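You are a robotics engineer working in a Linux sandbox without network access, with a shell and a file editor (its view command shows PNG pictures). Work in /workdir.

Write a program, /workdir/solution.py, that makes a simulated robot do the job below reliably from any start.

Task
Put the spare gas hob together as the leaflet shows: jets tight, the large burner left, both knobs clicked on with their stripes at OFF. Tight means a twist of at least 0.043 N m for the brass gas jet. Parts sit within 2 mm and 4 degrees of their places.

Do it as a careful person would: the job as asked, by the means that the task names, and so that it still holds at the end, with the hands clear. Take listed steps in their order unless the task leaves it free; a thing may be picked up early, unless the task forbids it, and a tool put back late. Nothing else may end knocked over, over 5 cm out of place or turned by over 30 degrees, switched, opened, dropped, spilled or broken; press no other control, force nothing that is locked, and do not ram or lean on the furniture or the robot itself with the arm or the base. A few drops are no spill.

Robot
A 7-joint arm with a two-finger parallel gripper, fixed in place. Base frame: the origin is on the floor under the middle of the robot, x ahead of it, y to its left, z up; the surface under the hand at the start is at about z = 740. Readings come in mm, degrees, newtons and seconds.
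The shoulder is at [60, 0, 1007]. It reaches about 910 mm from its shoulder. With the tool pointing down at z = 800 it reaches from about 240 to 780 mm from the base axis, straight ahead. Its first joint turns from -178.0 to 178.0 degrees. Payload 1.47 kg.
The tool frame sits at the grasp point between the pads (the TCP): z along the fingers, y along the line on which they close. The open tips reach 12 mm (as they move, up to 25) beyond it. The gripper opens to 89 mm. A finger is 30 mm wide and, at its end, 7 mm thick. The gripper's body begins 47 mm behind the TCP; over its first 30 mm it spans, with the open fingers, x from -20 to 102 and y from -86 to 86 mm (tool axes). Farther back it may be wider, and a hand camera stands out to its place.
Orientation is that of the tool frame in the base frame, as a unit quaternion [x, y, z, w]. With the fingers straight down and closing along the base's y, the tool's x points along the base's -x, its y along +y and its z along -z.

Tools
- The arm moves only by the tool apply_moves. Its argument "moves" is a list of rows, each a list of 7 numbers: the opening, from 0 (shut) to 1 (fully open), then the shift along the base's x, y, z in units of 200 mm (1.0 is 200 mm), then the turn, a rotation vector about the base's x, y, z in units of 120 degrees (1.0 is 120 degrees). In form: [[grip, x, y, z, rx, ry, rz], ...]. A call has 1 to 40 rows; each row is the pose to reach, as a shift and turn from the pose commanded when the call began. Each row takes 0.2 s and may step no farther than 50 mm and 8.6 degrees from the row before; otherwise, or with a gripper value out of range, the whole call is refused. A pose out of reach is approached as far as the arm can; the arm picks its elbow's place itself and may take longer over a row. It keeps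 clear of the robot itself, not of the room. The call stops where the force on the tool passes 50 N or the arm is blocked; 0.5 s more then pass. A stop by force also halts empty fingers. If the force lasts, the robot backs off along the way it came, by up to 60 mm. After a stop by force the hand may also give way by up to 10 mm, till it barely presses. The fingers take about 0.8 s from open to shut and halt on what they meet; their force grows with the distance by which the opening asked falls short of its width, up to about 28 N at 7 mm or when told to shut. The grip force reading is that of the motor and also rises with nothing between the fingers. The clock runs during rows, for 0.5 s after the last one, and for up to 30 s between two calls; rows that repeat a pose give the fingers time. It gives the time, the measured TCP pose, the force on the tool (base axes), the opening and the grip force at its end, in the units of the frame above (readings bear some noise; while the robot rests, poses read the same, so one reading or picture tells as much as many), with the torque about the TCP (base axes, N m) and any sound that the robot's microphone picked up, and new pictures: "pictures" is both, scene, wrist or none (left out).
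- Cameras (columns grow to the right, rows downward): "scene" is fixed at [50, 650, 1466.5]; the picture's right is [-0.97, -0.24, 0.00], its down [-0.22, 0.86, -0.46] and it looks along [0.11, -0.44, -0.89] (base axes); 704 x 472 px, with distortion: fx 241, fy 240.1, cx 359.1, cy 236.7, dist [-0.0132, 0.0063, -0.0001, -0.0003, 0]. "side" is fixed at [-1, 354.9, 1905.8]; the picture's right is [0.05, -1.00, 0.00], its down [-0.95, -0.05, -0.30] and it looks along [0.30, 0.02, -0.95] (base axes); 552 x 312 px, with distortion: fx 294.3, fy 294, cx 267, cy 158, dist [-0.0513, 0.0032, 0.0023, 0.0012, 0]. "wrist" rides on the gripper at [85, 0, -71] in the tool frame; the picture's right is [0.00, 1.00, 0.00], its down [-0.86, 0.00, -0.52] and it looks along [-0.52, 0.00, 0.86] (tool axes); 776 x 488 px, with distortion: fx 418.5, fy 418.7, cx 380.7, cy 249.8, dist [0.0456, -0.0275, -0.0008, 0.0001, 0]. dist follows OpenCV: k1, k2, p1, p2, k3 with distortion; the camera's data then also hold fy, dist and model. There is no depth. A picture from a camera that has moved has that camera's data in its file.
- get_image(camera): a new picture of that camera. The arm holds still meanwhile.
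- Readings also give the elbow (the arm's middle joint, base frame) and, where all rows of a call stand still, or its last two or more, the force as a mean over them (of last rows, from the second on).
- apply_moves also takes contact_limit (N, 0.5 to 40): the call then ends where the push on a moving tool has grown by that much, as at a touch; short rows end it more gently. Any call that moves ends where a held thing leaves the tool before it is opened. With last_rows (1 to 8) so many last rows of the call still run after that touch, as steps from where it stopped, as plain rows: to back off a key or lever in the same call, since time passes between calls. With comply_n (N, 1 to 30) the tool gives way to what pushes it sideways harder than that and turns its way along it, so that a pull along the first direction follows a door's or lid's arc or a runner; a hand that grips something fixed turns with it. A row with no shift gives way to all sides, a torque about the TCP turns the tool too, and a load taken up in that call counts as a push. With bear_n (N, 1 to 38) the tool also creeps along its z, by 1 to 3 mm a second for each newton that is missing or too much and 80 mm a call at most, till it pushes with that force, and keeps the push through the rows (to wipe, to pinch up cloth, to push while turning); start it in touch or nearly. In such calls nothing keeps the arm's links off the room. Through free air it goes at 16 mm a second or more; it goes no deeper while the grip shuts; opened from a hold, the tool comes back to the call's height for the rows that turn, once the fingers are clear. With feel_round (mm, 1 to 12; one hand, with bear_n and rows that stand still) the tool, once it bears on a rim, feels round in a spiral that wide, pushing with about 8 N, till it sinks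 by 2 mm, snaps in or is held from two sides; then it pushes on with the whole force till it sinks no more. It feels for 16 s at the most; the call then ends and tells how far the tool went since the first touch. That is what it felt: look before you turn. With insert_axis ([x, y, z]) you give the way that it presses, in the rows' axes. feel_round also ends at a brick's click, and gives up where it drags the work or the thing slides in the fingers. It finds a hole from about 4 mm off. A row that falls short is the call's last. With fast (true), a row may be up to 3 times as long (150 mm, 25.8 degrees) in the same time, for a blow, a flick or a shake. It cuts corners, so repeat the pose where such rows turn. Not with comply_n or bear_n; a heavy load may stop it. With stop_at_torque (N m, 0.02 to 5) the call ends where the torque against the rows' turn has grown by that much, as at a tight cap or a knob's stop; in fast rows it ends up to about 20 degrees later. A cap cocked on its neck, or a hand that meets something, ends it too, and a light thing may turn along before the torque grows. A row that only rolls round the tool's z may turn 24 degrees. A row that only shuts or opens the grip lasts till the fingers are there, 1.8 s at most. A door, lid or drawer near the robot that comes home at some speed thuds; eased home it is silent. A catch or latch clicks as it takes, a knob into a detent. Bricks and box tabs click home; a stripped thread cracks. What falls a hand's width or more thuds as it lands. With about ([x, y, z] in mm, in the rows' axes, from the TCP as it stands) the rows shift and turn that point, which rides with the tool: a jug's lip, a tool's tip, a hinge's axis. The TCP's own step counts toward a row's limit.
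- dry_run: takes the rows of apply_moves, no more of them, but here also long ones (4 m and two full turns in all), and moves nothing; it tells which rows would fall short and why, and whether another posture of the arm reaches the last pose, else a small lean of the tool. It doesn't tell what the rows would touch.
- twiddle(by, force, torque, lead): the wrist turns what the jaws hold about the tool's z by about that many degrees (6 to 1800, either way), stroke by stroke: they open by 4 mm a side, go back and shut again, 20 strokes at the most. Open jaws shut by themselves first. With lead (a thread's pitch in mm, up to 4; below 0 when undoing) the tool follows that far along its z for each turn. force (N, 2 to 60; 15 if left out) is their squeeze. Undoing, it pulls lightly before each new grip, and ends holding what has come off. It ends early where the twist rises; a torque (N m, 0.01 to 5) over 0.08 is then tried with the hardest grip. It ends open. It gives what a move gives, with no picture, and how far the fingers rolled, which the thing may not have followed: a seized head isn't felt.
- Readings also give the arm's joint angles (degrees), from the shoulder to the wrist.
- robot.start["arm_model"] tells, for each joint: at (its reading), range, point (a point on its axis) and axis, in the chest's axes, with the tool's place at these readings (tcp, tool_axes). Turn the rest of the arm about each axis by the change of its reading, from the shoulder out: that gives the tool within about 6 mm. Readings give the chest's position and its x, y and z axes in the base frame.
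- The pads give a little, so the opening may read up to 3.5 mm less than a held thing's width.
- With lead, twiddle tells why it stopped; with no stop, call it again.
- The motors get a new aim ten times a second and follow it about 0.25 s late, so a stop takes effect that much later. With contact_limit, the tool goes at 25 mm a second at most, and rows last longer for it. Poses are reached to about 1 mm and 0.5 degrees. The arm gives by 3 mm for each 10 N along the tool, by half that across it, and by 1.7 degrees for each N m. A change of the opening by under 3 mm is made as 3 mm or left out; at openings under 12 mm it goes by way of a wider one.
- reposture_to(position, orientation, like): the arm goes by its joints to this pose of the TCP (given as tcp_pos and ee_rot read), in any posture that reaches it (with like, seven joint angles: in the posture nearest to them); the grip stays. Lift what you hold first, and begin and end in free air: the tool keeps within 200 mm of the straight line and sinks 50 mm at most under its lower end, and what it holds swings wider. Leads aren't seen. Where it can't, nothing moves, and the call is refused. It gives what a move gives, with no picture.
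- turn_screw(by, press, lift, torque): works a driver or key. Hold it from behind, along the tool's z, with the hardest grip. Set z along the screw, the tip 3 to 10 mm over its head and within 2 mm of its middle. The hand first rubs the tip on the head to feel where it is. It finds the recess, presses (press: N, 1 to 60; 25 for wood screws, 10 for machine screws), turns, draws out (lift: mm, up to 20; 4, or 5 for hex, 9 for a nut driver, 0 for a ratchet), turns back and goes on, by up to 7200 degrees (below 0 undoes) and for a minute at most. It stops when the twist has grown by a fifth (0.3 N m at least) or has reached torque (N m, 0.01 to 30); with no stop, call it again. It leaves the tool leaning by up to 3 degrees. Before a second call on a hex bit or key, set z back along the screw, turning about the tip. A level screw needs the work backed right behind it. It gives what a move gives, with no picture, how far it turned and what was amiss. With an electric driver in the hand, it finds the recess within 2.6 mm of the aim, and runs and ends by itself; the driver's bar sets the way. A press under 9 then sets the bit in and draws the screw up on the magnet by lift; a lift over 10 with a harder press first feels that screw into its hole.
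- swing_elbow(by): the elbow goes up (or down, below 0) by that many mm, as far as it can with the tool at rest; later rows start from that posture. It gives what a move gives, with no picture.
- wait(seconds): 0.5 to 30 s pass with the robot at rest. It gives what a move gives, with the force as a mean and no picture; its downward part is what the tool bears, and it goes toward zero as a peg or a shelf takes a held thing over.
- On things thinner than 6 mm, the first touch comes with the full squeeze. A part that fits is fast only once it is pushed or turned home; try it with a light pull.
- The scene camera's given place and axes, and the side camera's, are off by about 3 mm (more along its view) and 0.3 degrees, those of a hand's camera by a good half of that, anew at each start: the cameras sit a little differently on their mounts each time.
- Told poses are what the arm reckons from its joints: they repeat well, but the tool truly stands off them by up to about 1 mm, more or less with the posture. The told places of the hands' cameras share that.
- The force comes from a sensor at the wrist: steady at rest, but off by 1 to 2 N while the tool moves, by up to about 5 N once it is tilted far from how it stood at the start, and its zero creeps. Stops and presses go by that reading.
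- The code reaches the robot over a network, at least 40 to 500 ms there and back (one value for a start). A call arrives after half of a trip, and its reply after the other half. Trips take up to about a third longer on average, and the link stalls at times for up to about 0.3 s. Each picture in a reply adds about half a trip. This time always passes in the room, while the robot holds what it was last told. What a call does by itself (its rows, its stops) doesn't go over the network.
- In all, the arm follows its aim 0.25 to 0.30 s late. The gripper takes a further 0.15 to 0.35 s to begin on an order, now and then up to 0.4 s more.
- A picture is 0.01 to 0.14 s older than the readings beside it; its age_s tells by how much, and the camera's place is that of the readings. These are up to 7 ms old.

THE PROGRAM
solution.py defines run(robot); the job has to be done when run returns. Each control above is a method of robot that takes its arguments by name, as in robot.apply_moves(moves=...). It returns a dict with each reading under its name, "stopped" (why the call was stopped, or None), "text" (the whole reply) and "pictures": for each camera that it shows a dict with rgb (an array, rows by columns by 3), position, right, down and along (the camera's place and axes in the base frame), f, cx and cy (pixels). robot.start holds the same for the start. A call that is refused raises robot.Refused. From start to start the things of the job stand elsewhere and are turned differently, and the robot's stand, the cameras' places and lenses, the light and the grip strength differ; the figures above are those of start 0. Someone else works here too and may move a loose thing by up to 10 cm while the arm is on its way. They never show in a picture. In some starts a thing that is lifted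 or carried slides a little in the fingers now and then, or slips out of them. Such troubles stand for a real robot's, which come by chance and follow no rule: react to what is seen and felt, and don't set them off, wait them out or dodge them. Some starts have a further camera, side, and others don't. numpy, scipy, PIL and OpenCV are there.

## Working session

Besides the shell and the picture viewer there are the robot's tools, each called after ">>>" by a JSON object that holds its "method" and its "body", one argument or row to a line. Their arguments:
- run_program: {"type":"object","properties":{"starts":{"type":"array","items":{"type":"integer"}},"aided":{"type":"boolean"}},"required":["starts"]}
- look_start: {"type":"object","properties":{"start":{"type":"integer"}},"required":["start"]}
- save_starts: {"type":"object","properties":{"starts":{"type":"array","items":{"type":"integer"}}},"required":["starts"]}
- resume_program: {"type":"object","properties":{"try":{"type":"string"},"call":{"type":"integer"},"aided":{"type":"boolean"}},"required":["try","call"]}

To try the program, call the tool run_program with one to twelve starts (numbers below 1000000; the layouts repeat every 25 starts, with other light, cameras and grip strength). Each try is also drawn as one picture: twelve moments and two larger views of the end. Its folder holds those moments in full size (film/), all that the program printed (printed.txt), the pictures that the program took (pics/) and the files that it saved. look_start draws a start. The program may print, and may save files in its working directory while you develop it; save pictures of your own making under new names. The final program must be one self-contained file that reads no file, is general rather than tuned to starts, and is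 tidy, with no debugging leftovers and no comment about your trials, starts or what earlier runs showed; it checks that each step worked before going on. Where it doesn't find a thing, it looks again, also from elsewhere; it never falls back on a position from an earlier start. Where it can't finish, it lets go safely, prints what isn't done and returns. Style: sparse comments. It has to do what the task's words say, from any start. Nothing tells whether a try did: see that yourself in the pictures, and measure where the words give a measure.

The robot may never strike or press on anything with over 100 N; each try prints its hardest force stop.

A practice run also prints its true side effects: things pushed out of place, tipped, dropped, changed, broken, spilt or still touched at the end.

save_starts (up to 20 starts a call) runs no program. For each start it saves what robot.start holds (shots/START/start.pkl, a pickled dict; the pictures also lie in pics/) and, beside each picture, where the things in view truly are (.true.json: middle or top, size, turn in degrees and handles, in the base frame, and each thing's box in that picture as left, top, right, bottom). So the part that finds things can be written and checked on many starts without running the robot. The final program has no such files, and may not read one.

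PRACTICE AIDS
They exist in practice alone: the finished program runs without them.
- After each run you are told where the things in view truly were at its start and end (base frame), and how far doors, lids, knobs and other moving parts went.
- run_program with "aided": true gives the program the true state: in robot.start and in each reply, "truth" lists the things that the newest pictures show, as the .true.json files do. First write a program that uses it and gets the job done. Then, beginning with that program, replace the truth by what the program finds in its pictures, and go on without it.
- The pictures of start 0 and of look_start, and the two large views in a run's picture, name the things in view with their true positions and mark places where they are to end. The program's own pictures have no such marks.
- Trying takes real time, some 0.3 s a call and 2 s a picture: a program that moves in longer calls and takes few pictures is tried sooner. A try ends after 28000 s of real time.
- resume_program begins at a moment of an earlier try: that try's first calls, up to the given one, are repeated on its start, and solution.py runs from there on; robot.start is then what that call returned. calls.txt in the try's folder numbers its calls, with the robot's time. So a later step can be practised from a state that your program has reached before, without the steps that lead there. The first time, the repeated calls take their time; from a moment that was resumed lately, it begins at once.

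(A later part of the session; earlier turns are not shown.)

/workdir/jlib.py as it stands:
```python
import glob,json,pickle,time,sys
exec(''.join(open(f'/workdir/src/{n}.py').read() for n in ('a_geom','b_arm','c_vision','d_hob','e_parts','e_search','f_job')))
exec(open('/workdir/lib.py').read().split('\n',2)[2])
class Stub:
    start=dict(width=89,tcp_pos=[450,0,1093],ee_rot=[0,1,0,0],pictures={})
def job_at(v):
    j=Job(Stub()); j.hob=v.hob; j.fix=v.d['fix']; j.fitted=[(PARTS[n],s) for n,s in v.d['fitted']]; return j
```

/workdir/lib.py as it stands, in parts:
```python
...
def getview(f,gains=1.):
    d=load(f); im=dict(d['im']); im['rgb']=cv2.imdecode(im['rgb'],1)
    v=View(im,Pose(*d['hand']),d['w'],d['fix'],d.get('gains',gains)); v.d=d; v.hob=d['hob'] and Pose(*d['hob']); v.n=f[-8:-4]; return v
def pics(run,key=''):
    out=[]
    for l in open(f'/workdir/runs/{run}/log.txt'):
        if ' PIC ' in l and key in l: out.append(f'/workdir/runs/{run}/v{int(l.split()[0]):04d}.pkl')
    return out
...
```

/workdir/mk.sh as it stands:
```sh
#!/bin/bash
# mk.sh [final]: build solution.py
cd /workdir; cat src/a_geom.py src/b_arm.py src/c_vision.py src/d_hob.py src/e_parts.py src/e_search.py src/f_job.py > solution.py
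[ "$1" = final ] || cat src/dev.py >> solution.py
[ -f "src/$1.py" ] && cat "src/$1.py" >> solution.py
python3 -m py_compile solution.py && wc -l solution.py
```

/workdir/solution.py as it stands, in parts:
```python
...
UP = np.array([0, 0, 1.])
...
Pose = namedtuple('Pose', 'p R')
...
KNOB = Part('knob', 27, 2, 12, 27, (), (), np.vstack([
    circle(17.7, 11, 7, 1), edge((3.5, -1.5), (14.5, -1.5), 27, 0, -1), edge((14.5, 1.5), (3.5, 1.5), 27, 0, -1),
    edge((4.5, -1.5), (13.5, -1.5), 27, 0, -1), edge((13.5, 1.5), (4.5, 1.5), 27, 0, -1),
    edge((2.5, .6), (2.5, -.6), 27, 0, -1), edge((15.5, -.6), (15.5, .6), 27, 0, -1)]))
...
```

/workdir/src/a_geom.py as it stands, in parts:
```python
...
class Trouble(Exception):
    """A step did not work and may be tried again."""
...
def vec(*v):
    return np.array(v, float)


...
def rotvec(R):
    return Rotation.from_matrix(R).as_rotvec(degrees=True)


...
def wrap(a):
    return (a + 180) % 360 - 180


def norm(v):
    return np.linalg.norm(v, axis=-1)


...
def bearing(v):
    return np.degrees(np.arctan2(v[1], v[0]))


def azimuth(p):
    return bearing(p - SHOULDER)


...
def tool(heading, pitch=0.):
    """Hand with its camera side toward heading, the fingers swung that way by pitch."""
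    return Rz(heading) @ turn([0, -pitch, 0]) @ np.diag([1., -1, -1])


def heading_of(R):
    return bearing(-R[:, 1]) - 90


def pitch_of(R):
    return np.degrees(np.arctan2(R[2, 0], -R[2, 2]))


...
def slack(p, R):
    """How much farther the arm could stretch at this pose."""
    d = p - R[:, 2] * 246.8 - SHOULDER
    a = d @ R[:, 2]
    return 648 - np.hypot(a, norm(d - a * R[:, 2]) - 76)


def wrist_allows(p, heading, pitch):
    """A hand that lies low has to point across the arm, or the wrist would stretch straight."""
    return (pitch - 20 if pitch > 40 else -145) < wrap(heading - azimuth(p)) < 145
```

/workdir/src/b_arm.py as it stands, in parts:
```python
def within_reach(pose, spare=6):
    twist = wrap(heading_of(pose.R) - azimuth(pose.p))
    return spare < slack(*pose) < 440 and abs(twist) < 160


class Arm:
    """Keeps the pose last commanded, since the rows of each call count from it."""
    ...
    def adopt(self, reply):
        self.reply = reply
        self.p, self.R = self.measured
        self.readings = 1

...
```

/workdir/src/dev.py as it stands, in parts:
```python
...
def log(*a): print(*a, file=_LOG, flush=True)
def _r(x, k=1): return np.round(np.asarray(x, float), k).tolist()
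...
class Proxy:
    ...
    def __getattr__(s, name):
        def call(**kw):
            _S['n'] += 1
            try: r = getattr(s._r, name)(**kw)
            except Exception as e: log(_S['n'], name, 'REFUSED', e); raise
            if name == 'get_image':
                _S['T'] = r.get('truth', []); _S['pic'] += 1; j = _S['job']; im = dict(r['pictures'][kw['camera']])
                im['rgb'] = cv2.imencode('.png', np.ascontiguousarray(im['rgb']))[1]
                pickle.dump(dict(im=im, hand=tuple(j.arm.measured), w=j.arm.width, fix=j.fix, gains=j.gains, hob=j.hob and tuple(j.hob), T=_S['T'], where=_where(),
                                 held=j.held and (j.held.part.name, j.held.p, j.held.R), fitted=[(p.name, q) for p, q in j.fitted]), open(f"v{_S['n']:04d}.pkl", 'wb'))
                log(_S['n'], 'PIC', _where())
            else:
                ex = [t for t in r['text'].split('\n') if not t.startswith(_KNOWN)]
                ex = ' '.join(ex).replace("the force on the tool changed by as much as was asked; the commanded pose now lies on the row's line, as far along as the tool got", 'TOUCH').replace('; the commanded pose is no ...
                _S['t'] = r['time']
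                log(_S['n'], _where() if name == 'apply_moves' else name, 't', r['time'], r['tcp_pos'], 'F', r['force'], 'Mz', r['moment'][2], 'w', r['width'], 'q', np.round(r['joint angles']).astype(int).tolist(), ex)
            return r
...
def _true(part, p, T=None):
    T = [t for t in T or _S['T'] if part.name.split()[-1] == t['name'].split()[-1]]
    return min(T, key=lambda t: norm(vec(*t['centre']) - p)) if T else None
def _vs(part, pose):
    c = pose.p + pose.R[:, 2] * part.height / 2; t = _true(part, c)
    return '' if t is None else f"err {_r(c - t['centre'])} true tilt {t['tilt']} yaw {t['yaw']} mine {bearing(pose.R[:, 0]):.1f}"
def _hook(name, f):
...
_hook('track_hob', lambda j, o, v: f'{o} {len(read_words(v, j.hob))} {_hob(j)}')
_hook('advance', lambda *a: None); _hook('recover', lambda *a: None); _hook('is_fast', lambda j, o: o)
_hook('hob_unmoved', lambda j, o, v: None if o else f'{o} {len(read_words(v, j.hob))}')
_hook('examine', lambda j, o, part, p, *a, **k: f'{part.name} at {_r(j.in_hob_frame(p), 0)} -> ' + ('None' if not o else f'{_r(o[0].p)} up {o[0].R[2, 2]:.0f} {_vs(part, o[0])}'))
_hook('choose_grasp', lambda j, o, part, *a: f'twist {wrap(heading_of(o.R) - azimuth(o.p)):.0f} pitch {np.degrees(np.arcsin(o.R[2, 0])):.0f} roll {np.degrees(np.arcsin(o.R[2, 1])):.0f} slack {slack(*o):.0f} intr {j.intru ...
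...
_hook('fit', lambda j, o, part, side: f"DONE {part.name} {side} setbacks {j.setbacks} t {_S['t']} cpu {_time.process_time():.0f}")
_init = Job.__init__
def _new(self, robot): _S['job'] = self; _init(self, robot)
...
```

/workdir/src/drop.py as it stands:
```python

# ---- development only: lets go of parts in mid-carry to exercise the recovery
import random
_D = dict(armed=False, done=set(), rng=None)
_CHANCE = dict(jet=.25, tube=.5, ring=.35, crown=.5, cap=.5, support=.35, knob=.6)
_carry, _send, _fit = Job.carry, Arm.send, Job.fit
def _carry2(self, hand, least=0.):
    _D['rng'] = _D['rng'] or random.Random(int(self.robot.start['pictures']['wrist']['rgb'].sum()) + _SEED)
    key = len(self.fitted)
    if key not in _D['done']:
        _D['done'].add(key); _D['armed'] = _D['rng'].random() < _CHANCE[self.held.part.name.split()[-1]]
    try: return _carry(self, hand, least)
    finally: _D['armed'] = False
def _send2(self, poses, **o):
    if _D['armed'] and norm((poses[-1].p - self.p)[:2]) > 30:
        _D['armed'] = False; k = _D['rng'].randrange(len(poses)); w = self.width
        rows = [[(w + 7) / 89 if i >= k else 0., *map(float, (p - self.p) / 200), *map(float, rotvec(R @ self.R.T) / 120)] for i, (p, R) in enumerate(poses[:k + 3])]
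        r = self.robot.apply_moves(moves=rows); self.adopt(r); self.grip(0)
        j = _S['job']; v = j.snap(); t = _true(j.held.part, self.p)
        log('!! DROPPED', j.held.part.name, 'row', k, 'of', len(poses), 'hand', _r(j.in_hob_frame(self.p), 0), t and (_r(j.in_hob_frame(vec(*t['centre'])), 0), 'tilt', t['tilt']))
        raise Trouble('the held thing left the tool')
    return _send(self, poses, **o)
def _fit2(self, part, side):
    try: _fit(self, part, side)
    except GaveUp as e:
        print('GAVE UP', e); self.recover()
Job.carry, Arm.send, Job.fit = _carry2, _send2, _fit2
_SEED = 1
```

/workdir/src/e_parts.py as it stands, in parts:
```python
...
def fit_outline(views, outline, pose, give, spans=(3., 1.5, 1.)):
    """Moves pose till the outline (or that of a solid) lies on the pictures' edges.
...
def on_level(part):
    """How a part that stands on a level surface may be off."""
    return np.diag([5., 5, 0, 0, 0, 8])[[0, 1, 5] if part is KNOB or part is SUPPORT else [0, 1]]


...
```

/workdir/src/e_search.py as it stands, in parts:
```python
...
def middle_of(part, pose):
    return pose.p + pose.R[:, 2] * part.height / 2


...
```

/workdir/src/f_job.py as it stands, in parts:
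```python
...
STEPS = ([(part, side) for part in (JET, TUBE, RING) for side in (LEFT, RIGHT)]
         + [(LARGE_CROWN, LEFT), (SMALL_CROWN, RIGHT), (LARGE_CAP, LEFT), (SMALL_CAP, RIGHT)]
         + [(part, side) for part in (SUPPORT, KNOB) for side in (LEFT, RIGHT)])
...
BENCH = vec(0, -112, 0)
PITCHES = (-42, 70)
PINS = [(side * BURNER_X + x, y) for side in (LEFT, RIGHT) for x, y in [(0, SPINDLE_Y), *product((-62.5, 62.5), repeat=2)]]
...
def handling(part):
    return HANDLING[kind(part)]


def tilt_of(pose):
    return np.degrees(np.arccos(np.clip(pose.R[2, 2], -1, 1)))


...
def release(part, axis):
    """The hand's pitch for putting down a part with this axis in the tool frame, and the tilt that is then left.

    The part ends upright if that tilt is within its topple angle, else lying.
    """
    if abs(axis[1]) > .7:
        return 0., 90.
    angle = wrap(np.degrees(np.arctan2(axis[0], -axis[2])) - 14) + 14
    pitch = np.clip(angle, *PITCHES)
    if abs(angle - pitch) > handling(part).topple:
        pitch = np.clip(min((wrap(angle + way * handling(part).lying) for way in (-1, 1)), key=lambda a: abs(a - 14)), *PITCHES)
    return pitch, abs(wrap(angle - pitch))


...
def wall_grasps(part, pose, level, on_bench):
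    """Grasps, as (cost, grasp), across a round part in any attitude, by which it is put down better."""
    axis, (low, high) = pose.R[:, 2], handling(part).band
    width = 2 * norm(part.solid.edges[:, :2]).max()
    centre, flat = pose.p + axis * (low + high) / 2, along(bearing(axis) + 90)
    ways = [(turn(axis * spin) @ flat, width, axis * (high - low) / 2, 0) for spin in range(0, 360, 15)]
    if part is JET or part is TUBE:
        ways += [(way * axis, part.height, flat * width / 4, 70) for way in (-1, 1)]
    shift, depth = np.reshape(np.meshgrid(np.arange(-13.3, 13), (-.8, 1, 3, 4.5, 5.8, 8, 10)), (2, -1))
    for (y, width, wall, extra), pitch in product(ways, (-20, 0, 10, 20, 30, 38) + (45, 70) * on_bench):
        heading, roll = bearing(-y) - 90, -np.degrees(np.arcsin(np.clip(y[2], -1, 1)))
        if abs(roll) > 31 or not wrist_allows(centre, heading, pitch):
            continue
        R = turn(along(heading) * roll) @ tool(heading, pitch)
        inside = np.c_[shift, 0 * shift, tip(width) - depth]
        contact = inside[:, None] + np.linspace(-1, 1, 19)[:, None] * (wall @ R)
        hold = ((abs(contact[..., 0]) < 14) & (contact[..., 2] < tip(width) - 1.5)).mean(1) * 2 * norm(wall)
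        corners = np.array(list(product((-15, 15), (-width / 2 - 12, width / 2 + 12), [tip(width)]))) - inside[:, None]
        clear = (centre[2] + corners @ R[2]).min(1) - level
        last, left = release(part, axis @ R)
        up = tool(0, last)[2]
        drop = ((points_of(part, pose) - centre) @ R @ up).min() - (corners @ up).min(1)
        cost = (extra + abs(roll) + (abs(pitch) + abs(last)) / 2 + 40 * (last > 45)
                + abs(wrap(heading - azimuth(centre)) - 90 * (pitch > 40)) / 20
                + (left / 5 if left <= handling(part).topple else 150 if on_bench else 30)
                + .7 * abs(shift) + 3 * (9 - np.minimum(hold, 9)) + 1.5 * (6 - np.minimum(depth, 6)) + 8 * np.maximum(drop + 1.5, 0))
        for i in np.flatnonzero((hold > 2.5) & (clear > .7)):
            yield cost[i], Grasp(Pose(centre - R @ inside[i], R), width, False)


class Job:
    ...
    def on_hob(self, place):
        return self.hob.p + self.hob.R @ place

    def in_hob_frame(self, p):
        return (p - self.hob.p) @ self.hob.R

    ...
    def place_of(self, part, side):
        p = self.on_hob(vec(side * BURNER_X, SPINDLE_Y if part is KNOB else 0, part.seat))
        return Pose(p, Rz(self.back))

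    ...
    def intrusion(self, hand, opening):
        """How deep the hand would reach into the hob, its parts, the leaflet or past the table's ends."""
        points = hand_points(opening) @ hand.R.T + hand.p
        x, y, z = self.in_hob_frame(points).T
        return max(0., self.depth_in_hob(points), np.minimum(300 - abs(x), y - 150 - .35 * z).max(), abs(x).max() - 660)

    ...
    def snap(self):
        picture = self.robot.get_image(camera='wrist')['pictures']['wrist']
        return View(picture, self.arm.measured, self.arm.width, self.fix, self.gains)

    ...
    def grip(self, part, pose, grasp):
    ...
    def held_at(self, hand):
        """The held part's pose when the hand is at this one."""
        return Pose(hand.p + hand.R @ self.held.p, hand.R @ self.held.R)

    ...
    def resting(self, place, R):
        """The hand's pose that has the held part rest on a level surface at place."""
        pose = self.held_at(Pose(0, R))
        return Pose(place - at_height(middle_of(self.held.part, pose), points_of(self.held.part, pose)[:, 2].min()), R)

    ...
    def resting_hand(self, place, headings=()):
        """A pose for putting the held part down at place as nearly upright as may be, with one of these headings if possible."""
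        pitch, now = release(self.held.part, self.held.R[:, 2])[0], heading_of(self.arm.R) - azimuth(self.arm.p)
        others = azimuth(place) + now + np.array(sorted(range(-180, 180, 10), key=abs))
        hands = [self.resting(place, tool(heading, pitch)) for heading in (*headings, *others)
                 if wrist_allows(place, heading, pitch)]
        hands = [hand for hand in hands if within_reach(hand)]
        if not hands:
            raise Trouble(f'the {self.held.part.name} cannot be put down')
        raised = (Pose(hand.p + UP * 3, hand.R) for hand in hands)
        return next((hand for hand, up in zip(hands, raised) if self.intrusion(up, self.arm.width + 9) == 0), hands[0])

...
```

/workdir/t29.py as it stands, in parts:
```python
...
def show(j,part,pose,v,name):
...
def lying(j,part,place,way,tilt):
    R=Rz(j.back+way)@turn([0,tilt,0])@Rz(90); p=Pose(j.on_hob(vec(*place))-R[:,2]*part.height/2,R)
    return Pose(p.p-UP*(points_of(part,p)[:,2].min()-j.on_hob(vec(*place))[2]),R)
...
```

```bash
cd /workdir && sed -n '/def grasps/,/def choose_grasp/p' bak1/f_job.py && python3 - <<'E'
s=open('src/f_job.py').read()
s=s.replace("PITCHES = (-42, 70)","PITCHES = (-42, 38)")
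s=s.replace(" + 40 * (last > 45)\n","\n")
s=s.replace("8 * np.maximum(drop + 1.5, 0))","25 * np.maximum(drop + 1.1, 0))")
s=s.replace("-axis[2])) - 14) + 14","-axis[2])))")
s=s.replace("key=lambda a: abs(a - 14))","key=abs)")
s=s.replace("angle = wrap(np.degrees(np.arctan2(axis[0], -axis[2])))","angle = np.degrees(np.arctan2(axis[0], -axis[2]))")
open('src/f_job.py','w').write(s)
E
sed -n '/^def release/,/^def upright/p' src/f_job.py
cat > t30.py <<'E'
exec(open('t29.py').read().split("for run in")[0])
v=getview(pics('023_start50','examine')[0])
j=job_at(v); j.fitted=STEPS[:12]; j.clutter=lambda *a:0; pose=lying(j,KNOB,(100,-260,-50),30,127)
show(j,KNOB,pose,v,'k')
b=j.on_hob(BENCH)
for h in (50,230):
    hand=j.resting(b,tool(j.back+h,0)); print(h,wrap(j.back+h-azimuth(b)),wrist_allows(b,j.back+h,0),within_reach(hand),slack(*hand),j.intrusion(Pose(hand.p+UP*3,hand.R),45), bearing(tool(0,0)@j.held.R[:,2]))
E
python3 t30.py
```

```text
    def grasps(self, part, pose):
        """Ways to grip a part as (cost, hand pose)."""
        foot, radial, tips = pose.p, azimuth(pose.p), handling(part).tips
        for pitch in (0, 10, 20, 30, 38):
            if part is JET and not is_upright(pose):
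                middle = pose.p + pose.R[:, 2] * 9
                for heading in (bearing(pose.R[:, 2]), bearing(-pose.R[:, 2])):
                    for roll, shift in ((0, 0), (0, 8), (0, -8), (15, 0), (-15, 0), (28, 0), (-28, 0)):
                        hand = gripping(middle - UP * (5.8 - abs(roll) / 5) + along(heading) * shift, tool(heading, pitch), 14)
                        tilt = turn(along(heading) * roll)
                        yield (pitch + abs(roll) + abs(shift) + abs(wrap(heading - radial)) / 20,
                               Pose(middle + tilt @ (hand.p - middle), tilt @ hand.R))
            elif part is KNOB or part is SUPPORT:
                for swing in (0, 180) if part is KNOB else (0, 90, 180, 270):
                    heading = bearing(pose.R[:, 0]) + swing
                    point = foot + UP * tips - along(heading) * (42 if part is SUPPORT else 0)
                    cost = swing / 3 if part is KNOB else abs(wrap(heading - radial)) / 6
                    yield 6 * pitch + cost, gripping(point, tool(heading, pitch), part.width)
            else:
                for swing in range(-135, 136, 15):
                    R = tool(radial + swing, pitch)
                    for offset in (-54.5, 54.5) if part is RING else (0,):
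                        cost = pitch * (5 if part is RING or part is JET else 1) + abs(swing) / 15
                        yield cost, gripping(foot + UP * tips + R[:, 1] * offset, R, part.width)

    def choose_grasp(self, part, pose, view):
def release(part, axis):
    """The hand's pitch for putting down a part with this axis in the tool frame, and the tilt that is then left.

    The part ends upright if that tilt is within its topple angle, else lying.
    """
    if abs(axis[1]) > .7:
        return 0., 90.
    angle = np.degrees(np.arctan2(axis[0], -axis[2]))
    pitch = np.clip(angle, *PITCHES)
    if abs(angle - pitch) > handling(part).topple:
        pitch = np.clip(min((wrap(angle + way * handling(part).lying) for way in (-1, 1)), key=abs), *PITCHES)
    return pitch, abs(wrap(angle - pitch))


def upright_grasps(part, pose):
k: twist 54 pitch 0 roll -0 u -0.3 d 8.0 w 36 ready False intr 0.0 rel [  0. 127.] -> head 50 intr 0.0 tilt 127 to 50 fingers 9.7 0.4s
50 53.80989360136954 True True 262.7249740014351 0.0 -1.4391298733348259e-15
230 -126.19010639863046 True True 255.63212702684694 0.3332059458656147 -1.4391298733348259e-15
```

```bash
cd /workdir && python3 - <<'E'
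s=open('src/f_job.py').read()
s=s.replace("(left / 5 if left <= handling","(.6 * left if left <= handling")
s=s.replace("if self.intrusion(up, self.arm.width + 9) == 0), hands[0])","if self.intrusion(up, self.arm.width + 9) < 1.5), hands[0])")
open('src/f_job.py','w').write(s)
E
OMP_NUM_THREADS=1 timeout 500 python3 t29.py | cut -c1-160
```

```text
023_start50
jet: twist 53 pitch 0 roll -0 u -0.3 d 5.8 w 14 ready False intr 0.0 rel [ 0. 90.] -> head -90 intr 0.0 tilt 90 to -90 fingers 1.1 0.2s
  jet: twist 96 pitch 70 roll 0 u -8.3 d -0.8 w 14 ready False intr 0.0 rel [-20.   0.] -> head 93 intr 0.0 tilt 0 to -2 fingers 1.8 0.0s
jet: twist -4 pitch -0 roll -0 u 5.7 d 5.8 w 18 ready False intr 0.0 rel [ 0. 90.] -> head -8 intr 0.0 tilt 90 to 82 fingers 1.1 0.6s
  jet: twist 86 pitch 0 roll 0 u -0.3 d 5.8 w 14 ready False intr 0.0 rel [ 0. 90.] -> head -90 intr 0.0 tilt 90 to -90 fingers 1.1 0.2s
    jet: twist 96 pitch 70 roll 0 u -8.3 d -0.8 w 14 ready False intr 0.0 rel [-20.   0.] -> head 93 intr 0.0 tilt 0 to -2 fingers 1.8 0.0s
jet: twist -7 pitch -0 roll -0 u -6.3 d 5.8 w 14 ready False intr 0.0 rel [ 38. 142.] -> head -90 intr 0.0 tilt 142 to -90 fingers 1.5 1.0s
  jet: twist 96 pitch 70 roll 0 u -8.3 d -0.8 w 14 ready False intr 0.0 rel [-20.   0.] -> head 93 intr 0.0 tilt 0 to -2 fingers 1.8 0.0s
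mixing tube: twist 53 pitch 0 roll -0 u -0.3 d 8.0 w 26 ready False intr 0.0 rel [ 0. 90.] -> head -90 intr 0.0 tilt 90 to -90 fingers 5.0 0.3s
  mixing tube: twist 96 pitch 70 roll 0 u -4.3 d 4.5 w 26 ready False intr 0.0 rel [-20.   0.] -> head 92 intr 0.0 tilt 0 to -8 fingers 2.2 0.1s
mixing tube: twist -4 pitch -0 roll -0 u 5.7 d 8.0 w 26 ready False intr 0.0 rel [ 0. 90.] -> head -8 intr 0.0 tilt 90 to 82 fingers 5.0 2.9s
  mixing tube: twist -96 pitch 38 roll 0 u -0.3 d 3.0 w 26 ready False intr 0.0 rel [-42.  10.] -> head -130 intr 0.0 tilt 10 to 50 fingers 2.6 0.1s
small crown: twist -7 pitch -0 roll -0 u -0.3 d 3.0 w 42 ready False intr 0.0 rel [  0. 180.] -> head -11 intr 0.0 tilt 180 to -11 fingers 2.0 0.7s
  small crown: twist 85 pitch 70 roll 0 u -12.3 d 3.0 w 42 ready False intr 0.0 rel [-42.  68.] -> head 131 intr 0.0 tilt 68 to -49 fingers 1.1 0.1s
large cap: twist -7 pitch -0 roll -0 u -0.3 d 3.0 w 60 ready False intr 0.0 rel [  0. 180.] -> head -11 intr 0.0 tilt 180 to -11 fingers 1.5 0.7s
  large cap: twist 84 pitch 70 roll 0 u -13.3 d 5.8 w 60 ready False intr 0.0 rel [-42.  68.] -> head 90 intr 1.1 tilt 68 to -90 fingers 6.1 0.1s
small cap: twist -7 pitch -0 roll -0 u -0.3 d 3.0 w 44 ready False intr 0.0 rel [  0. 180.] -> head -11 intr 0.0 tilt 180 to -11 fingers 1.5 0.7s
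  small cap: twist 85 pitch 70 roll 0 u -12.3 d 3.0 w 44 ready False intr 0.0 rel [-42.  68.] -> head 131 intr 0.0 tilt 68 to -49 fingers 1.4 0.1s
knob: twist 54 pitch 0 roll -0 u -0.3 d 8.0 w 36 ready False intr 0.0 rel [  0. 127.] -> head -130 intr 0.4 tilt 127 to -130 fingers 9.7 0.4s
  knob: twist 55 pitch 45 roll 0 u 0.7 d 5.8 w 36 ready False intr 0.0 rel [-42.  40.] -> head 131 intr 0.0 tilt 40 to -49 fingers 1.7 0.2s
knob: twist 54 pitch 0 roll -0 u -0.3 d 8.0 w 36 ready False intr 0.0 rel [  0. 127.] -> head -130 intr 0.4 tilt 127 to -130 fingers 9.7 0.4s
  knob: twist 55 pitch 45 roll 0 u 0.7 d 5.8 w 36 ready False intr 0.0 rel [-42.  40.] -> head 131 intr 0.0 tilt 40 to -49 fingers 1.7 0.2s
023_start12
jet: twist 36 pitch 0 roll 0 u -0.3 d 5.8 w 14 ready False intr 0.0 rel [ 0. 90.] -> head -90 intr 0.0 tilt 90 to -90 fingers 1.1 0.1s
  jet: twist 86 pitch 70 roll 0 u -8.3 d -0.8 w 14 ready False intr 0.0 rel [-20.   0.] -> head 92 intr 0.0 tilt 0 to 56 fingers 1.8 0.0s
jet: twist -14 pitch -0 roll -0 u 5.7 d 5.8 w 18 ready False intr 0.0 rel [ 0. 90.] -> head -8 intr 0.0 tilt 90 to 82 fingers 1.1 0.5s
  jet: twist 76 pitch 0 roll -0 u -0.3 d 5.8 w 14 ready False intr 0.0 rel [ 0. 90.] -> head -90 intr 0.0 tilt 90 to -90 fingers 1.1 0.2s
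    jet: twist 86 pitch 70 roll 0 u -8.3 d -0.8 w 14 ready False intr 0.0 rel [-20.   0.] -> head 92 intr 0.0 tilt 0 to 56 fingers 1.8 0.0s
jet: twist 6 pitch 0 roll -0 u -6.3 d 5.8 w 14 ready False intr 0.0 rel [ 38. 142.] -> head -90 intr 0.0 tilt 142 to -90 fingers 1.5 0.9s
  jet: twist 86 pitch 70 roll 0 u -8.3 d -0.8 w 14 ready False intr 0.0 rel [-20.   0.] -> head 92 intr 0.0 tilt 0 to 56 fingers 1.8 0.0s
mixing tube: twist 36 pitch 0 roll 0 u -0.3 d 8.0 w 26 ready False intr 0.0 rel [ 0. 90.] -> head -90 intr 0.0 tilt 90 to -90 fingers 5.0 0.3s
  mixing tube: twist 85 pitch 70 roll 0 u -4.3 d 4.5 w 26 ready False intr 0.0 rel [-20.   0.] -> head 92 intr 0.0 tilt 0 to 51 fingers 2.2 0.1s
mixing tube: twist -14 pitch -0 roll -0 u 5.7 d 8.0 w 26 ready False intr 0.0 rel [ 0. 90.] -> head -8 intr 0.0 tilt 90 to 82 fingers 5.0 3.0s
  mixing tube: twist -106 pitch 38 roll 0 u -0.3 d 3.0 w 26 ready False intr 0.0 rel [-42.  10.] -> head -129 intr 0.0 tilt 10 to 51 fingers 2.6 0.1s
small crown: twist 6 pitch 0 roll -0 u -0.3 d 3.0 w 42 ready False intr 0.0 rel [  0. 180.] -> head 13 intr 0.0 tilt 180 to 13 fingers 2.0 0.8s
  small crown: twist 98 pitch 70 roll 0 u -12.3 d 3.0 w 42 ready False intr 0.0 rel [-42.  68.] -> head 134 intr 0.0 tilt 68 to -46 fingers 1.1 0.1s
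large cap: twist 6 pitch 0 roll -0 u -0.3 d 3.0 w 60 ready False intr 0.0 rel [  0. 180.] -> head 13 intr 0.0 tilt 180 to 13 fingers 1.5 0.8s
  large cap: twist 97 pitch 70 roll 0 u -13.3 d 5.8 w 60 ready False intr 0.0 rel [-42.  68.] -> head 104 intr 1.1 tilt 68 to -76 fingers 6.1 0.1s
small cap: twist 6 pitch 0 roll -0 u -0.3 d 3.0 w 44 ready False intr 0.0 rel [  0. 180.] -> head 13 intr 0.0 tilt 180 to 13 fingers 1.5 0.8s
  small cap: twist 98 pitch 70 roll 0 u -12.3 d 3.0 w 44 ready False intr 0.0 rel [-42.  68.] -> head 134 intr 0.0 tilt 68 to -46 fingers 1.4 0.1s
knob: twist 37 pitch 0 roll 0 u -0.3 d 8.0 w 36 ready False intr 0.0 rel [  0. 127.] -> head -130 intr 0.4 tilt 127 to -130 fingers 9.7 0.4s
  knob: twist 44 pitch 45 roll 0 u 0.7 d 5.8 w 36 ready False intr 0.0 rel [-42.  40.] -> head 131 intr 0.0 tilt 40 to -49 fingers 1.7 0.2s
knob: twist 37 pitch 0 roll 0 u -0.3 d 8.0 w 36 ready False intr 0.0 rel [  0. 127.] -> head -130 intr 0.4 tilt 127 to -130 fingers 9.7 0.4s
  knob: twist 44 pitch 45 roll 0 u 0.7 d 5.8 w 36 ready False intr 0.0 rel [-42.  40.] -> head 131 intr 0.0 tilt 40 to -49 fingers 1.7 0.2s
```

```bash
cd /workdir && python3 - <<'E'
s=open('src/f_job.py').read()
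s=s.replace("+ (.6 * left if left <= handling(part).topple else 150 if on_bench else 30)\n","+ (.6 * left if left <= handling(part).topple else .7 * abs(left - handling(part).lying) + 30 + 120 * on_bench)\n")
open('src/f_job.py','w').write(s)

d=open('src/dev.py').read()
d=d.replace("held=j.held and (j.held.part.name, j.held.p, j.held.R)","held=j.held and (j.held.part.name, j.held.p, j.held.R, j.held.width)")
a=d.index("_hook('examine',"); b=d.index("_init = Job.__init__")
d=d[:a]+'''def _found(j, o, part, p, *a, **k):
    return f'{part.name} at {_r(j.in_hob_frame(p), 0)} -> ' + ('None' if not o else f'{_r(j.in_hob_frame(middle_of(part, o[0])))} tilt {tilt_of(o[0]):.0f} {_vs(part, o[0])}')
_hook('examine', _found); _hook('examine_fallen', _found)
_hook('look_round', lambda j, o, part, p, half: f'half {half} ' + ' | '.join(f'{_r(j.in_hob_frame(middle_of(part, q)), 0)} tilt {tilt_of(q):.0f}' for q in o[0][:3]) + f' cpu {_time.process_time():.0f}')
_hook('choose_grasp', lambda j, o, part, *a: f'ready {o.ready} w {o.width:.0f} twist {wrap(heading_of(o.hand.R) - azimuth(o.hand.p)):.0f} pitch {pitch_of(o.hand.R):.0f} roll {np.degrees(np.arcsin(o.hand.R[2, 1])):.0f} slack {slack(*o.hand):.0f} intr {j.intrusion(o.hand, o.width + 12):.0f}')
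_hook('resting_hand', lambda j, o, place, *a: f'at {_r(j.in_hob_frame(place), 0)} head {wrap(heading_of(o.R) - j.back):.0f} pitch {pitch_of(o.R):.0f} tilt {tilt_of(j.held_at(o)):.0f}')
def _inhand(j, o, v):
    x, share = o; p, R = v.hand; h = j.held; t = _true(h.part, p, getattr(v, 'T', None))
    s = f'{h.part.name} shift {x - h.p[0]:.1f} share {share:.2f}'
    if t: s += f" TRUE shift {_r(R.T @ (t['centre'] - p) - h.p - h.R[:, 2] * h.part.height / 2)} tilt {t['tilt']}"
    return s
_hook('in_hand', _inhand)
_hook('lower_home', lambda j, o, *a: f'short {o:.1f}')
def _sits(j, o, v, part, side):
    pl = j.place_of(part, side); t = _true(part, pl.p + UP * part.height / 2)
    q, share = fit_outline([v], part.outline, pl, on_level(part))
    return f"{part.name} {side} {o} share {share:.2f} off {norm(q.p - pl.p):.1f} " + ('' if not t else f"{_vs(part, pl)}")
_hook('sits_right', _sits)
_hook('advance', lambda j, o, part, side: f"DONE {part.name} {side} setbacks {j.setbacks} t {_S['t']} cpu {_time.process_time():.0f}" if o else None)
'''+d[b:]
d=d.replace("_hook('advance', lambda *a: None); _hook('recover', lambda *a: None)","_hook('recover', lambda *a: None); _hook('inspect', lambda *a: None)")
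open('src/dev.py','w').write(d)

open('src/drop.py','w').write('''

# ---- development only: lets go of parts in mid-carry to exercise the recovery
import random
_D = dict(armed=False, done=set(), rng=None)
_CHANCE = dict(jet=.25, tube=.5, ring=.35, crown=.5, cap=.5, support=.35, knob=.6)
_carry, _send = Job.carry, Arm.send
def _carry2(self, hand, least=0.):
    _D['rng'] = _D['rng'] or random.Random(int(self.robot.start['pictures']['wrist']['rgb'].sum()) + _SEED)
    key = len(self.fitted)
    if key not in _D['done']:
        _D['done'].add(key); _D['armed'] = _D['rng'].random() < _CHANCE[self.held.part.name.split()[-1]]
    try: return _carry(self, hand, least)
    finally: _D['armed'] = False
def _send2(self, poses, **o):
    if _D['armed'] and norm((poses[-1].p - self.p)[:2]) > 30:
        _D['armed'] = False; k = _D['rng'].randrange(len(poses)); w = self.width
        rows = [[(w + 7) / 89 if i >= k else 0., *map(float, (p - self.p) / 200), *map(float, rotvec(R @ self.R.T) / 120)] for i, (p, R) in enumerate(poses[:k + 3])]
        r = self.robot.apply_moves(moves=rows); self.adopt(r); self.grip(0)
        j = _S['job']; v = j.snap(); t = _true(j.held.part, self.p)
        log('!! DROPPED', j.held.part.name, 'row', k, 'of', len(poses), 'hand', _r(j.in_hob_frame(self.p), 0), t and (_r(j.in_hob_frame(vec(*t['centre'])), 0), 'tilt', t['tilt']))
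        raise Trouble('the held thing left the tool')
    return _send(self, poses, **o)
Job.carry, Arm.send = _carry2, _send2
_SEED = 1
''')
E
./mk.sh && python3 -c "import solution" ; rm -f log.txt; cat src/c_vision.py src/d_hob.py | head -210
```

```text
1652 solution.py


class View:
    """A picture with its camera. hand, width: the tool's pose and opening; fix, gains: the camera's corrections."""

    def __init__(self, picture, hand=None, width=89., fix=np.zeros(6), gains=1.):
        self.data, self.hand = picture, hand
        self.rgb = blur(np.asarray(picture['rgb']) * gains, .6)
        self.free = np.ones(self.rgb.shape[:2], np.float32)
        self.mount(fix)
        for side in (-1, 1) if hand else ():
            corners = [(x, side * (width / 2 + y), tip(width) - back) for x in (-15.5, 15.5)
                       for y, back in ((-.5, -.5), (8, -.5), (-.5, 65), (20, 42), (36, 65))]
            pixels = self.project(np.array(corners) @ hand.R.T + hand.p)
            cv2.fillConvexPoly(self.free, cv2.convexHull(pixels.round().astype(np.int32)), 0)

    def mount(self, fix):
        R = self.hand.R if self.hand else np.eye(3)
        self.eye = np.array(self.data['position']) + R @ fix[:3]
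        self.axes = np.array([self.data[k] for k in ('right', 'down', 'along')]) @ turn(R @ fix[3:]).T

    def project(self, points):
        c, q = self.data, (np.asarray(points) - self.eye) @ self.axes.T
        depth = np.maximum(q[..., 2], 1e-3)
        x, y = q[..., 0] / depth, q[..., 1] / depth
        k1, k2, p1, p2, k3 = c.get('dist', np.zeros(5))
        r = x * x + y * y
        s = np.minimum(r, 1.3 * (c['cx'] ** 2 + c['cy'] ** 2) / c['f'] ** 2)
        g = 1 + k1 * s + k2 * s * s + k3 * s ** 3
        u = c['cx'] + c['f'] * (x * g + 2 * p1 * x * y + p2 * (s + 2 * x * x))
        v = c['cy'] + c.get('fy', c['f']) * (y * g + p1 * (s + 2 * y * y) + 2 * p2 * x * y)
        return np.clip(np.stack([u, v], -1), -3000, 3000)

    def sample(self, pixels):
        """Colours at a grid of pixels, and which of them are in plain sight."""
        u = pixels.astype(np.float32)
        return (cv2.remap(self.rgb, u, None, cv2.INTER_LINEAR, borderMode=cv2.BORDER_REPLICATE),
                cv2.remap(self.free, u, None, cv2.INTER_LINEAR) > .99)

    def plan(self, centre, half, res, R=np.eye(3)):
        """The plane through centre as seen from straight above: colours, sight and points."""
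        nx, ny = np.round(np.broadcast_to(half, 2) / res).astype(int)
        x, y = np.meshgrid(np.arange(-nx, nx + 1) * res, np.arange(-ny, ny + 1) * res)
        points = centre + x[..., None] * R[:, 0] + y[..., None] * R[:, 1]
        return *self.sample(self.project(points)), points


def materials(rgb):
    c = np.log(rgb + 6)
    warm, yellow, light = c[..., 0] - c[..., 1], c[..., 1] - c[..., 2], rgb.mean(-1)
    grey = ramp(warm, .34, .18) * ramp(yellow, .36, .22)
    return dict(red=ramp(warm - yellow, .12, .3) * ramp(warm, .12, .26), brass=ramp(yellow, .36, .56), grey=grey,
                gold=ramp(yellow, .5, .65), crown=np.maximum(ramp(yellow, .25, .45), ramp(light, 190, 230)),
                steel=grey * ramp(light, 35, 70), black=grey * ramp(light, 85, 50), dull=grey * ramp(light, 150, 110),
                pale=np.maximum(ramp(yellow, .25, .45), grey * ramp(light, 90, 130)))


def blur(image, sigma):
    return cv2.GaussianBlur(np.float32(image), (0, 0), sigma)


def convolve(image, kernel):
    return cv2.filter2D(np.float32(image), -1, np.float32(kernel), borderType=cv2.BORDER_CONSTANT)


def polar(radius):
    x, y = np.meshgrid(*[np.arange(-int(radius) - 2, int(radius) + 3.)] * 2)
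    return np.hypot(x, y), np.arctan2(y, x)


def band_mean(image, seen, r0, r1):
    r = polar(r1)[0]
    band = (r >= r0) & (r <= r1)
    return convolve(image * seen, band) / np.maximum(convolve(seen, band), .6 * band.sum())


def circle_support(rgb, seen, radius):
    """For each point, how much of a circle round it runs along edges."""
    c = blur(np.log(rgb + 15), .8)
    gy, gx = np.gradient(c, axis=(0, 1))
    xx, yy, xy = (gx * gx).sum(-1), (gy * gy).sum(-1), (gx * gy).sum(-1)
    weight = seen / (xx + yy + .06 ** 2)
    r, a = polar(radius + 1)
    ring = ramp(abs(r - radius), 1.3, .3)
    total = convolve((xx - yy) * weight, ring * np.cos(2 * a)) + convolve(2 * xy * weight, ring * np.sin(2 * a))
    return np.maximum(total, 0) / np.maximum(convolve(seen, ring), .75 * ring.sum())


def peaks(score, gap, floor):
    top = (score == cv2.dilate(score, np.ones((gap, gap)))) & (score > floor)
    return sorted(zip(*np.nonzero(top)), key=lambda i: -score[i])


def box(shape, res, yaw, x0, x1, y0, y1):
    """Mask of a box in a frame turned by yaw, on a kernel of this half size."""
    x, y = np.meshgrid(*[np.arange(-shape, shape + 1) * res] * 2)
    c, s = along(yaw)[:2]
    u, v = c * x + s * y, c * y - s * x
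    return (u >= x0) & (u <= x1) & (v >= y0) & (v <= y1)


def guess_hob(views):
    """The pale slab on the red table that faces the robot."""
    res, best = 6., (.3, None)
    x0, x1, y0, y1 = HOB_BODY
    maps = []
    for view in views:
        rgb, seen, points = view.plan(vec(550, 0, HOB_TOP), (600, 950), res)
        m = materials(rgb)
        maps.append((m['steel'] * seen, m['red'] * seen, seen))
    pale, red, seen = np.sum(maps, 0)
    pale, red = pale / np.maximum(seen, 1), red / np.maximum(seen, 1)
    away = points - SHOULDER
    facing, distance = bearing(away.T).T - 90, norm(away[..., :2])
    for yaw in range(-165, -14, 3):
        inside = box(48, res, yaw, x0, x1, y0, y1)
        round_it = box(48, res, yaw, x0 - 40, x1 + 40, y0 - 40, y1 + 15) & ~inside
        score = convolve(pale - red, inside / inside.sum()) * ramp(convolve(red, round_it / round_it.sum()), 0, 1) ** .5
        score *= (abs(wrap(facing - yaw)) < 35) & (distance > 400) & (distance < 850)
        i = np.unravel_index(score.argmax(), score.shape)
        if score[i] > best[0]:
            best = score[i], Pose(points[i], Rz(yaw))
    return best[1]


def ink(rgb, res):
    """How much darker than the enamel round it each point is, and that enamel's brightness."""
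    light = blur(rgb.mean(-1), .2 / res + .3)
    enamel = cv2.morphologyEx(light, cv2.MORPH_CLOSE, np.ones((int(4.4 / res) | 1,) * 2))
    return 1 - light / (enamel + 1), enamel


def search_words(view, hob):
    """The hob's pose from its four printed words, when it is known only roughly."""
    res, best = 1., (2.2, None)
    rgb, seen, points = view.plan(hob.p + hob.R @ vec(0, -50, .7), (290, 200), res, hob.R)
    dark, enamel = ink(rgb, res)
    pale = cv2.erode(materials(blur(rgb, 2))['steel'] * seen, np.ones((9, 9)))
    marks = np.minimum(dark, .3) * pale
    found = {}
    for length in {w for _, w in WORDS}:
        word = box(26, res, 0, 2 - length / 2, length / 2 - 2, -3, 3)
        margin = box(26, res, 0, -length / 2 - 6, length / 2 + 6, -11, 11) & ~box(26, res, 0, -length / 2 - 1, length / 2 + 1, -6, 6)
        found[length] = np.clip(convolve(marks, word / word.sum() - 2 * margin / margin.sum()) / .14, 0, 1)
    for yaw in np.arange(-20, 20.1, 1.):
        score = 0
        for place, length in WORDS:
            shift = np.c_[np.eye(2), -(Rz(yaw) @ place)[:2] / res]
            score = score + cv2.warpAffine(found[length], shift, found[length].shape[::-1])
        score = blur(score, 1)
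        i = np.unravel_index(score.argmax(), score.shape)
        if score[i] > best[0]:
            best = score[i], Pose(at_height(points[i], HOB_TOP), hob.R @ Rz(yaw))
    return best[1]


def read_words(view, hob):
    """(view, place on the hob, pixel) for each word that is wholly in sight near its place."""
    sightings = []
    for place, length in WORDS:
        middle = hob.p + hob.R @ place
        for margin, floor in ((8, .1), (3, .03)):
            rgb, seen, points = view.plan(middle, (length / 2 + margin, 3.5 + margin), .2, hob.R)
            dark, enamel = ink(rgb, .2)
            weight = np.maximum(dark - floor, 0)
            if dark.max() < .2:
                break
            middle = (points * weight[..., None]).sum((0, 1)) / weight.sum()
        else:
            spread = np.sqrt(np.average(((points - middle) @ hob.R)[..., :2] ** 2, (0, 1), weight))
            whole = abs(spread[0] / length - .29) < .025 and 1.7 < spread[1] < 2.6
            if whole and seen.all() and enamel.min() > .55 * enamel.max():
                sightings.append((view, vec(*place), view.project(middle)))
    return sightings


def white_balance(views, hob):
    """Gains that give the hob's enamel its proper ivory colour."""
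    patches = [view.plan(hob.p + hob.R @ vec(20, -100, 0), 15, 1., hob.R) for view in views]
    gains = vec(182, 178, 162) / np.median(np.vstack([rgb[seen] for rgb, seen, _ in patches]), 0)
    return np.clip(gains / gains.mean(), .85, 1.15)


def fit_hob(sightings, hob, fix=None):
    """The hob's pose that explains the sightings; with fix, the camera's mounting error too."""
    def moved(x):
        return Pose(hob.p + vec(x[0], x[1], 0), hob.R @ Rz(x[2]))

    def misses(x):
        pose, out = moved(x), []
        for view, place, pixel in sightings:
            if fix is not None:
                view.mount(x[3:])
            point = pose.p + pose.R @ place
            out.append((view.project(point) - pixel) * norm(point - view.eye) / view.data['f'])
        return np.array(out)

    def cost(x):
        off = misses(x).ravel()
        return np.r_[off / (1 + (off / .6) ** 2) ** .25, x[2] * .02, x[3:6] * .1, x[6:]]

    x = least_squares(cost, np.r_[0, 0, 0, fix if fix is not None else []]).x
    return moved(x), x[3:], norm(misses(x))
```

>>> {"method": "run_program", "body": {
  "starts": [53,65,12,3],
  "aided": true
}}

```text
start 53: the program ran to its end; ended at 1531 s after 810 calls; force stops 0; side effects: none; picture: runs/024_start53/film.png
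truly, at the start (base frame, mm): spare gas hob middle [723.0, 84.0, 770.0], turned -86.0 degrees; mixing tube middle [443.0, -69.0, 753.0], turned -12.0 degrees; steel drip ring middle [491.0, -257.0, 747.0], turned 131.0 degrees; large burner crown middle [781.0, -407.0, 749.0], turned -142.0 degrees; large burner cap middle [560.0, -486.0, 748.0], turned -79.0 degrees; iron pan support middle [685.0, -225.0, 768.0], turned -98.0 degrees; mixing tube middle [552.0, 120.0, 753.0], turned 37.0 degrees; steel drip ring middle [552.0, 391.0, 747.0], turned -80.0 degrees; small burner crown middle [591.0, 524.0, 749.0], turned 53.0 degrees; small burner cap middle [503.0, 547.0, 748.0], turned 23.0 degrees; iron pan support middle [736.0, 446.0, 768.0], turned 80.0 degrees; brass gas jet middle [501.0, -41.0, 747.0], turned 94.0 degrees; black gas knob middle [538.0, -95.0, 753.0], turned -77.0 degrees; brass gas jet middle [508.0, 49.0, 747.0], turned -141.0 degrees; black gas knob middle [504.0, 227.0, 753.0], turned -4.0 degrees
truly, at the end (base frame, mm): spare gas hob middle [723.0, 84.0, 770.0], turned -86.0 degrees; mixing tube middle [758.0, 9.0, 803.0], turned 70.0 degrees; steel drip ring middle [759.0, 9.0, 797.0], turned 162.0 degrees; large burner crown middle [746.0, 185.0, 817.0], turned -97.0 degrees; large burner cap middle [746.0, 186.0, 828.0], turned -43.0 degrees; iron pan support middle [685.0, -225.0, 768.0], turned -98.0 degrees; mixing tube middle [746.0, 185.0, 803.0], turned 39.0 degrees; steel drip ring middle [747.0, 185.0, 797.0], turned -132.0 degrees; small burner crown middle [758.0, 8.0, 817.0], turned 40.0 degrees; small burner cap middle [758.0, 7.0, 828.0], turned -14.0 degrees; iron pan support middle [736.0, 446.0, 768.0],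 turned 80.0 degrees; black gas knob middle [538.0, -95.0, 753.0], turned -77.0 degrees; black gas knob middle [504.0, 227.0, 753.0], turned -4.0 degrees
stopped in row 1: the held thing left the tool; the commanded pose is now the measured one; trying again
stopped in row 1: the held thing left the tool; the commanded pose is now the measured one; trying again
stopped in row 14: the held thing left the tool; the commanded pose is now the measured one; trying again
the small crown does not sit right
the mixing tube does not sit right
the jet does not sit right
the jet is not to be found
Not done: the right jet
Not done: the right mixing tube
Not done: the right small crown
Not done: the right small cap
Not done: the left pan support
Not done: the right pan support
Not done: the left knob
Not done: the right knob
calls 810 pictures 201 time 1530.8

start 65: the program ran to its end; ended at 881 s after 509 calls; force stops 0; side effects: none; picture: runs/024_start65/film.png
truly, at the start (base frame, mm): spare gas hob middle [674.0, 111.0, 770.0], turned -94.0 degrees; mixing tube middle [509.0, -2.0, 753.0], turned 5.0 degrees; steel drip ring middle [469.0, -168.0, 747.0], turned -96.0 degrees; large burner crown middle [584.0, -261.0, 749.0], turned 142.0 degrees; large burner cap middle [483.0, -325.0, 748.0], turned -133.0 degrees; iron pan support middle [721.0, -254.0, 768.0], turned -94.0 degrees; mixing tube middle [468.0, 183.0, 753.0], turned -177.0 degrees; steel drip ring middle [520.0, 459.0, 747.0], turned 37.0 degrees; small burner crown middle [581.0, 584.0, 749.0], turned -84.0 degrees; small burner cap middle [451.0, 631.0, 748.0], turned 76.0 degrees; iron pan support middle [777.0, 479.0, 768.0], turned -47.0 degrees; brass gas jet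 middle [460.0, 40.0, 747.0], turned 86.0 degrees; black gas knob middle [444.0, -26.0, 753.0], turned -105.0 degrees; brass gas jet middle [400.0, 132.0, 747.0], turned 24.0 degrees; black gas knob middle [485.0, 310.0, 753.0], turned 34.0 degrees
truly, at the end (base frame, mm): spare gas hob middle [674.0, 111.0, 770.0], turned -94.0 degrees; mixing tube middle [698.0, 32.0, 803.0], turned 11.0 degrees; steel drip ring middle [697.0, 32.0, 797.0], turned -72.0 degrees; large burner crown middle [713.0, 208.0, 817.0], turned -175.0 degrees; large burner cap middle [713.0, 207.0, 828.0], turned -79.0 degrees; iron pan support middle [698.0, 31.0, 818.0], turned -95.0 degrees; mixing tube middle [712.0, 207.0, 803.0], turned -177.0 degrees; steel drip ring middle [711.0, 207.0, 797.0], turned 11.0 degrees; small burner crown middle [698.0, 33.0, 817.0], turned -130.0 degrees; small burner cap middle [698.0, 33.0, 828.0], turned 36.0 degrees; iron pan support middle [712.0, 207.0, 818.0], turned -95.0 degrees; brass gas jet middle [698.0, 32.0, 799.0], turned 71.0 degrees; black gas knob middle [580.0, 41.0, 805.0], turned -95.0 degrees; brass gas jet middle [711.0, 207.0, 799.0], turned 103.0 degrees; black gas knob middle [594.0, 216.0, 805.0], turned -95.0 degrees; gas hob leaflet middle [941.0, 54.0, 873.0], turned -85.0 degrees
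calls 509 pictures 131 time 880.5

start 12: the program ran to its end; ended at 862 s after 503 calls; force stops 0; side effects: none; picture: runs/024_start12/film.png
truly, at the start (base frame, mm): spare gas hob middle [442.0, 477.0, 770.0], turned -43.0 degrees; mixing tube middle [181.0, 439.0, 753.0], turned 137.0 degrees; steel drip ring middle [605.0, 206.0, 747.0], turned -52.0 degrees; large burner crown middle [678.0, 11.0, 749.0], turned 63.0 degrees; large burner cap middle [588.0, 60.0, 748.0], turned 58.0 degrees; iron pan support middle [770.0, 324.0, 768.0], turned 8.0 degrees; mixing tube middle [244.0, 419.0, 753.0], turned 140.0 degrees; steel drip ring middle [183.0, 603.0, 747.0], turned -49.0 degrees; small burner crown middle [75.0, 745.0, 749.0], turned 114.0 degrees; small burner cap middle [51.0, 658.0, 748.0], turned 174.0 degrees; iron pan support middle [257.0, 788.0, 768.0], turned 176.0 degrees; brass gas jet middle [389.0, 300.0, 747.0], turned -80.0 degrees; black gas knob middle [420.0, 234.0, 753.0], turned -23.0 degrees; brass gas jet middle [327.0, 304.0, 747.0], turned -20.0 degrees; black gas knob middle [127.0, 496.0, 753.0], turned 147.0 degrees
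truly, at the end (base frame, mm): spare gas hob middle [442.0, 477.0, 770.0], turned -43.0 degrees; mixing tube middle [390.0, 567.0, 803.0], turned 136.0 degrees; steel drip ring middle [519.0, 446.0, 797.0], turned -32.0 degrees; large burner crown middle [390.0, 568.0, 817.0], turned 122.0 degrees; large burner cap middle [390.0, 568.0, 828.0], turned 112.0 degrees; iron pan support middle [519.0, 447.0, 818.0], turned 47.0 degrees; mixing tube middle [519.0, 446.0, 803.0], turned 120.0 degrees; steel drip ring middle [391.0, 567.0, 797.0], turned -66.0 degrees; small burner crown middle [518.0, 446.0, 817.0], turned 70.0 degrees; small burner cap middle [519.0, 446.0, 828.0], turned 127.0 degrees; iron pan support middle [390.0, 567.0, 818.0], turned 137.0 degrees; brass gas jet middle [390.0, 567.0, 799.0], turned 135.0 degrees; black gas knob middle [438.0, 360.0, 805.0], turned -43.0 degrees; brass gas jet middle [519.0, 446.0, 799.0], turned 145.0 degrees; black gas knob middle [310.0, 481.0, 805.0], turned -43.0 degrees; gas hob leaflet middle [669.0, 697.0, 873.0], turned -47.0 degrees
calls 503 pictures 122 time 861.5

start 3: the program ran to its end; ended at 879 s after 443 calls; force stops 0; side effects: none; picture: runs/024_start3/film.png
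truly, at the start (base frame, mm): spare gas hob middle [723.0, 84.0, 770.0], turned -86.0 degrees; mixing tube middle [443.0, -69.0, 753.0], turned -12.0 degrees; steel drip ring middle [491.0, -257.0, 747.0], turned 131.0 degrees; large burner crown middle [781.0, -407.0, 749.0], turned -142.0 degrees; large burner cap middle [560.0, -486.0, 748.0], turned -79.0 degrees; iron pan support middle [685.0, -225.0, 768.0], turned -98.0 degrees; mixing tube middle [552.0, 120.0, 753.0], turned 37.0 degrees; steel drip ring middle [552.0, 391.0, 747.0], turned -80.0 degrees; small burner crown middle [591.0, 524.0, 749.0], turned 53.0 degrees; small burner cap middle [503.0, 547.0, 748.0], turned 23.0 degrees; iron pan support middle [736.0, 446.0, 768.0], turned 80.0 degrees; brass gas jet middle [501.0, -41.0, 747.0], turned 94.0 degrees; black gas knob middle [538.0, -95.0, 753.0], turned -77.0 degrees; brass gas jet middle [508.0, 49.0, 747.0], turned -141.0 degrees; black gas knob middle [504.0, 227.0, 753.0], turned -4.0 degrees
truly, at the end (base frame, mm): spare gas hob middle [723.0, 84.0, 770.0], turned -86.0 degrees; mixing tube middle [759.0, 9.0, 803.0], turned 71.0 degrees; steel drip ring middle [758.0, 8.0, 797.0], turned 161.0 degrees; large burner crown middle [746.0, 186.0, 817.0], turned -97.0 degrees; large burner cap middle [746.0, 186.0, 828.0], turned -36.0 degrees; iron pan support middle [758.0, 10.0, 818.0], turned -86.0 degrees; mixing tube middle [746.0, 186.0, 803.0], turned 46.0 degrees; steel drip ring middle [747.0, 187.0, 797.0], turned -133.0 degrees; small burner crown middle [759.0, 10.0, 817.0], turned 9.0 degrees; small burner cap middle [759.0, 10.0, 828.0], turned -12.0 degrees; iron pan support middle [746.0, 186.0, 818.0], turned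 4.0 degrees; brass gas jet middle [746.0, 185.0, 799.0], turned 98.0 degrees; black gas knob middle [641.0, 2.0, 805.0], turned -86.0 degrees; brass gas jet middle [758.0, 10.0, 799.0], turned 80.0 degrees; black gas knob middle [628.0, 177.0, 805.0], turned -86.0 degrees; gas hob leaflet middle [1010.0, 53.0, 873.0], turned -92.0 degrees
calls 443 pictures 106 time 878.9
```

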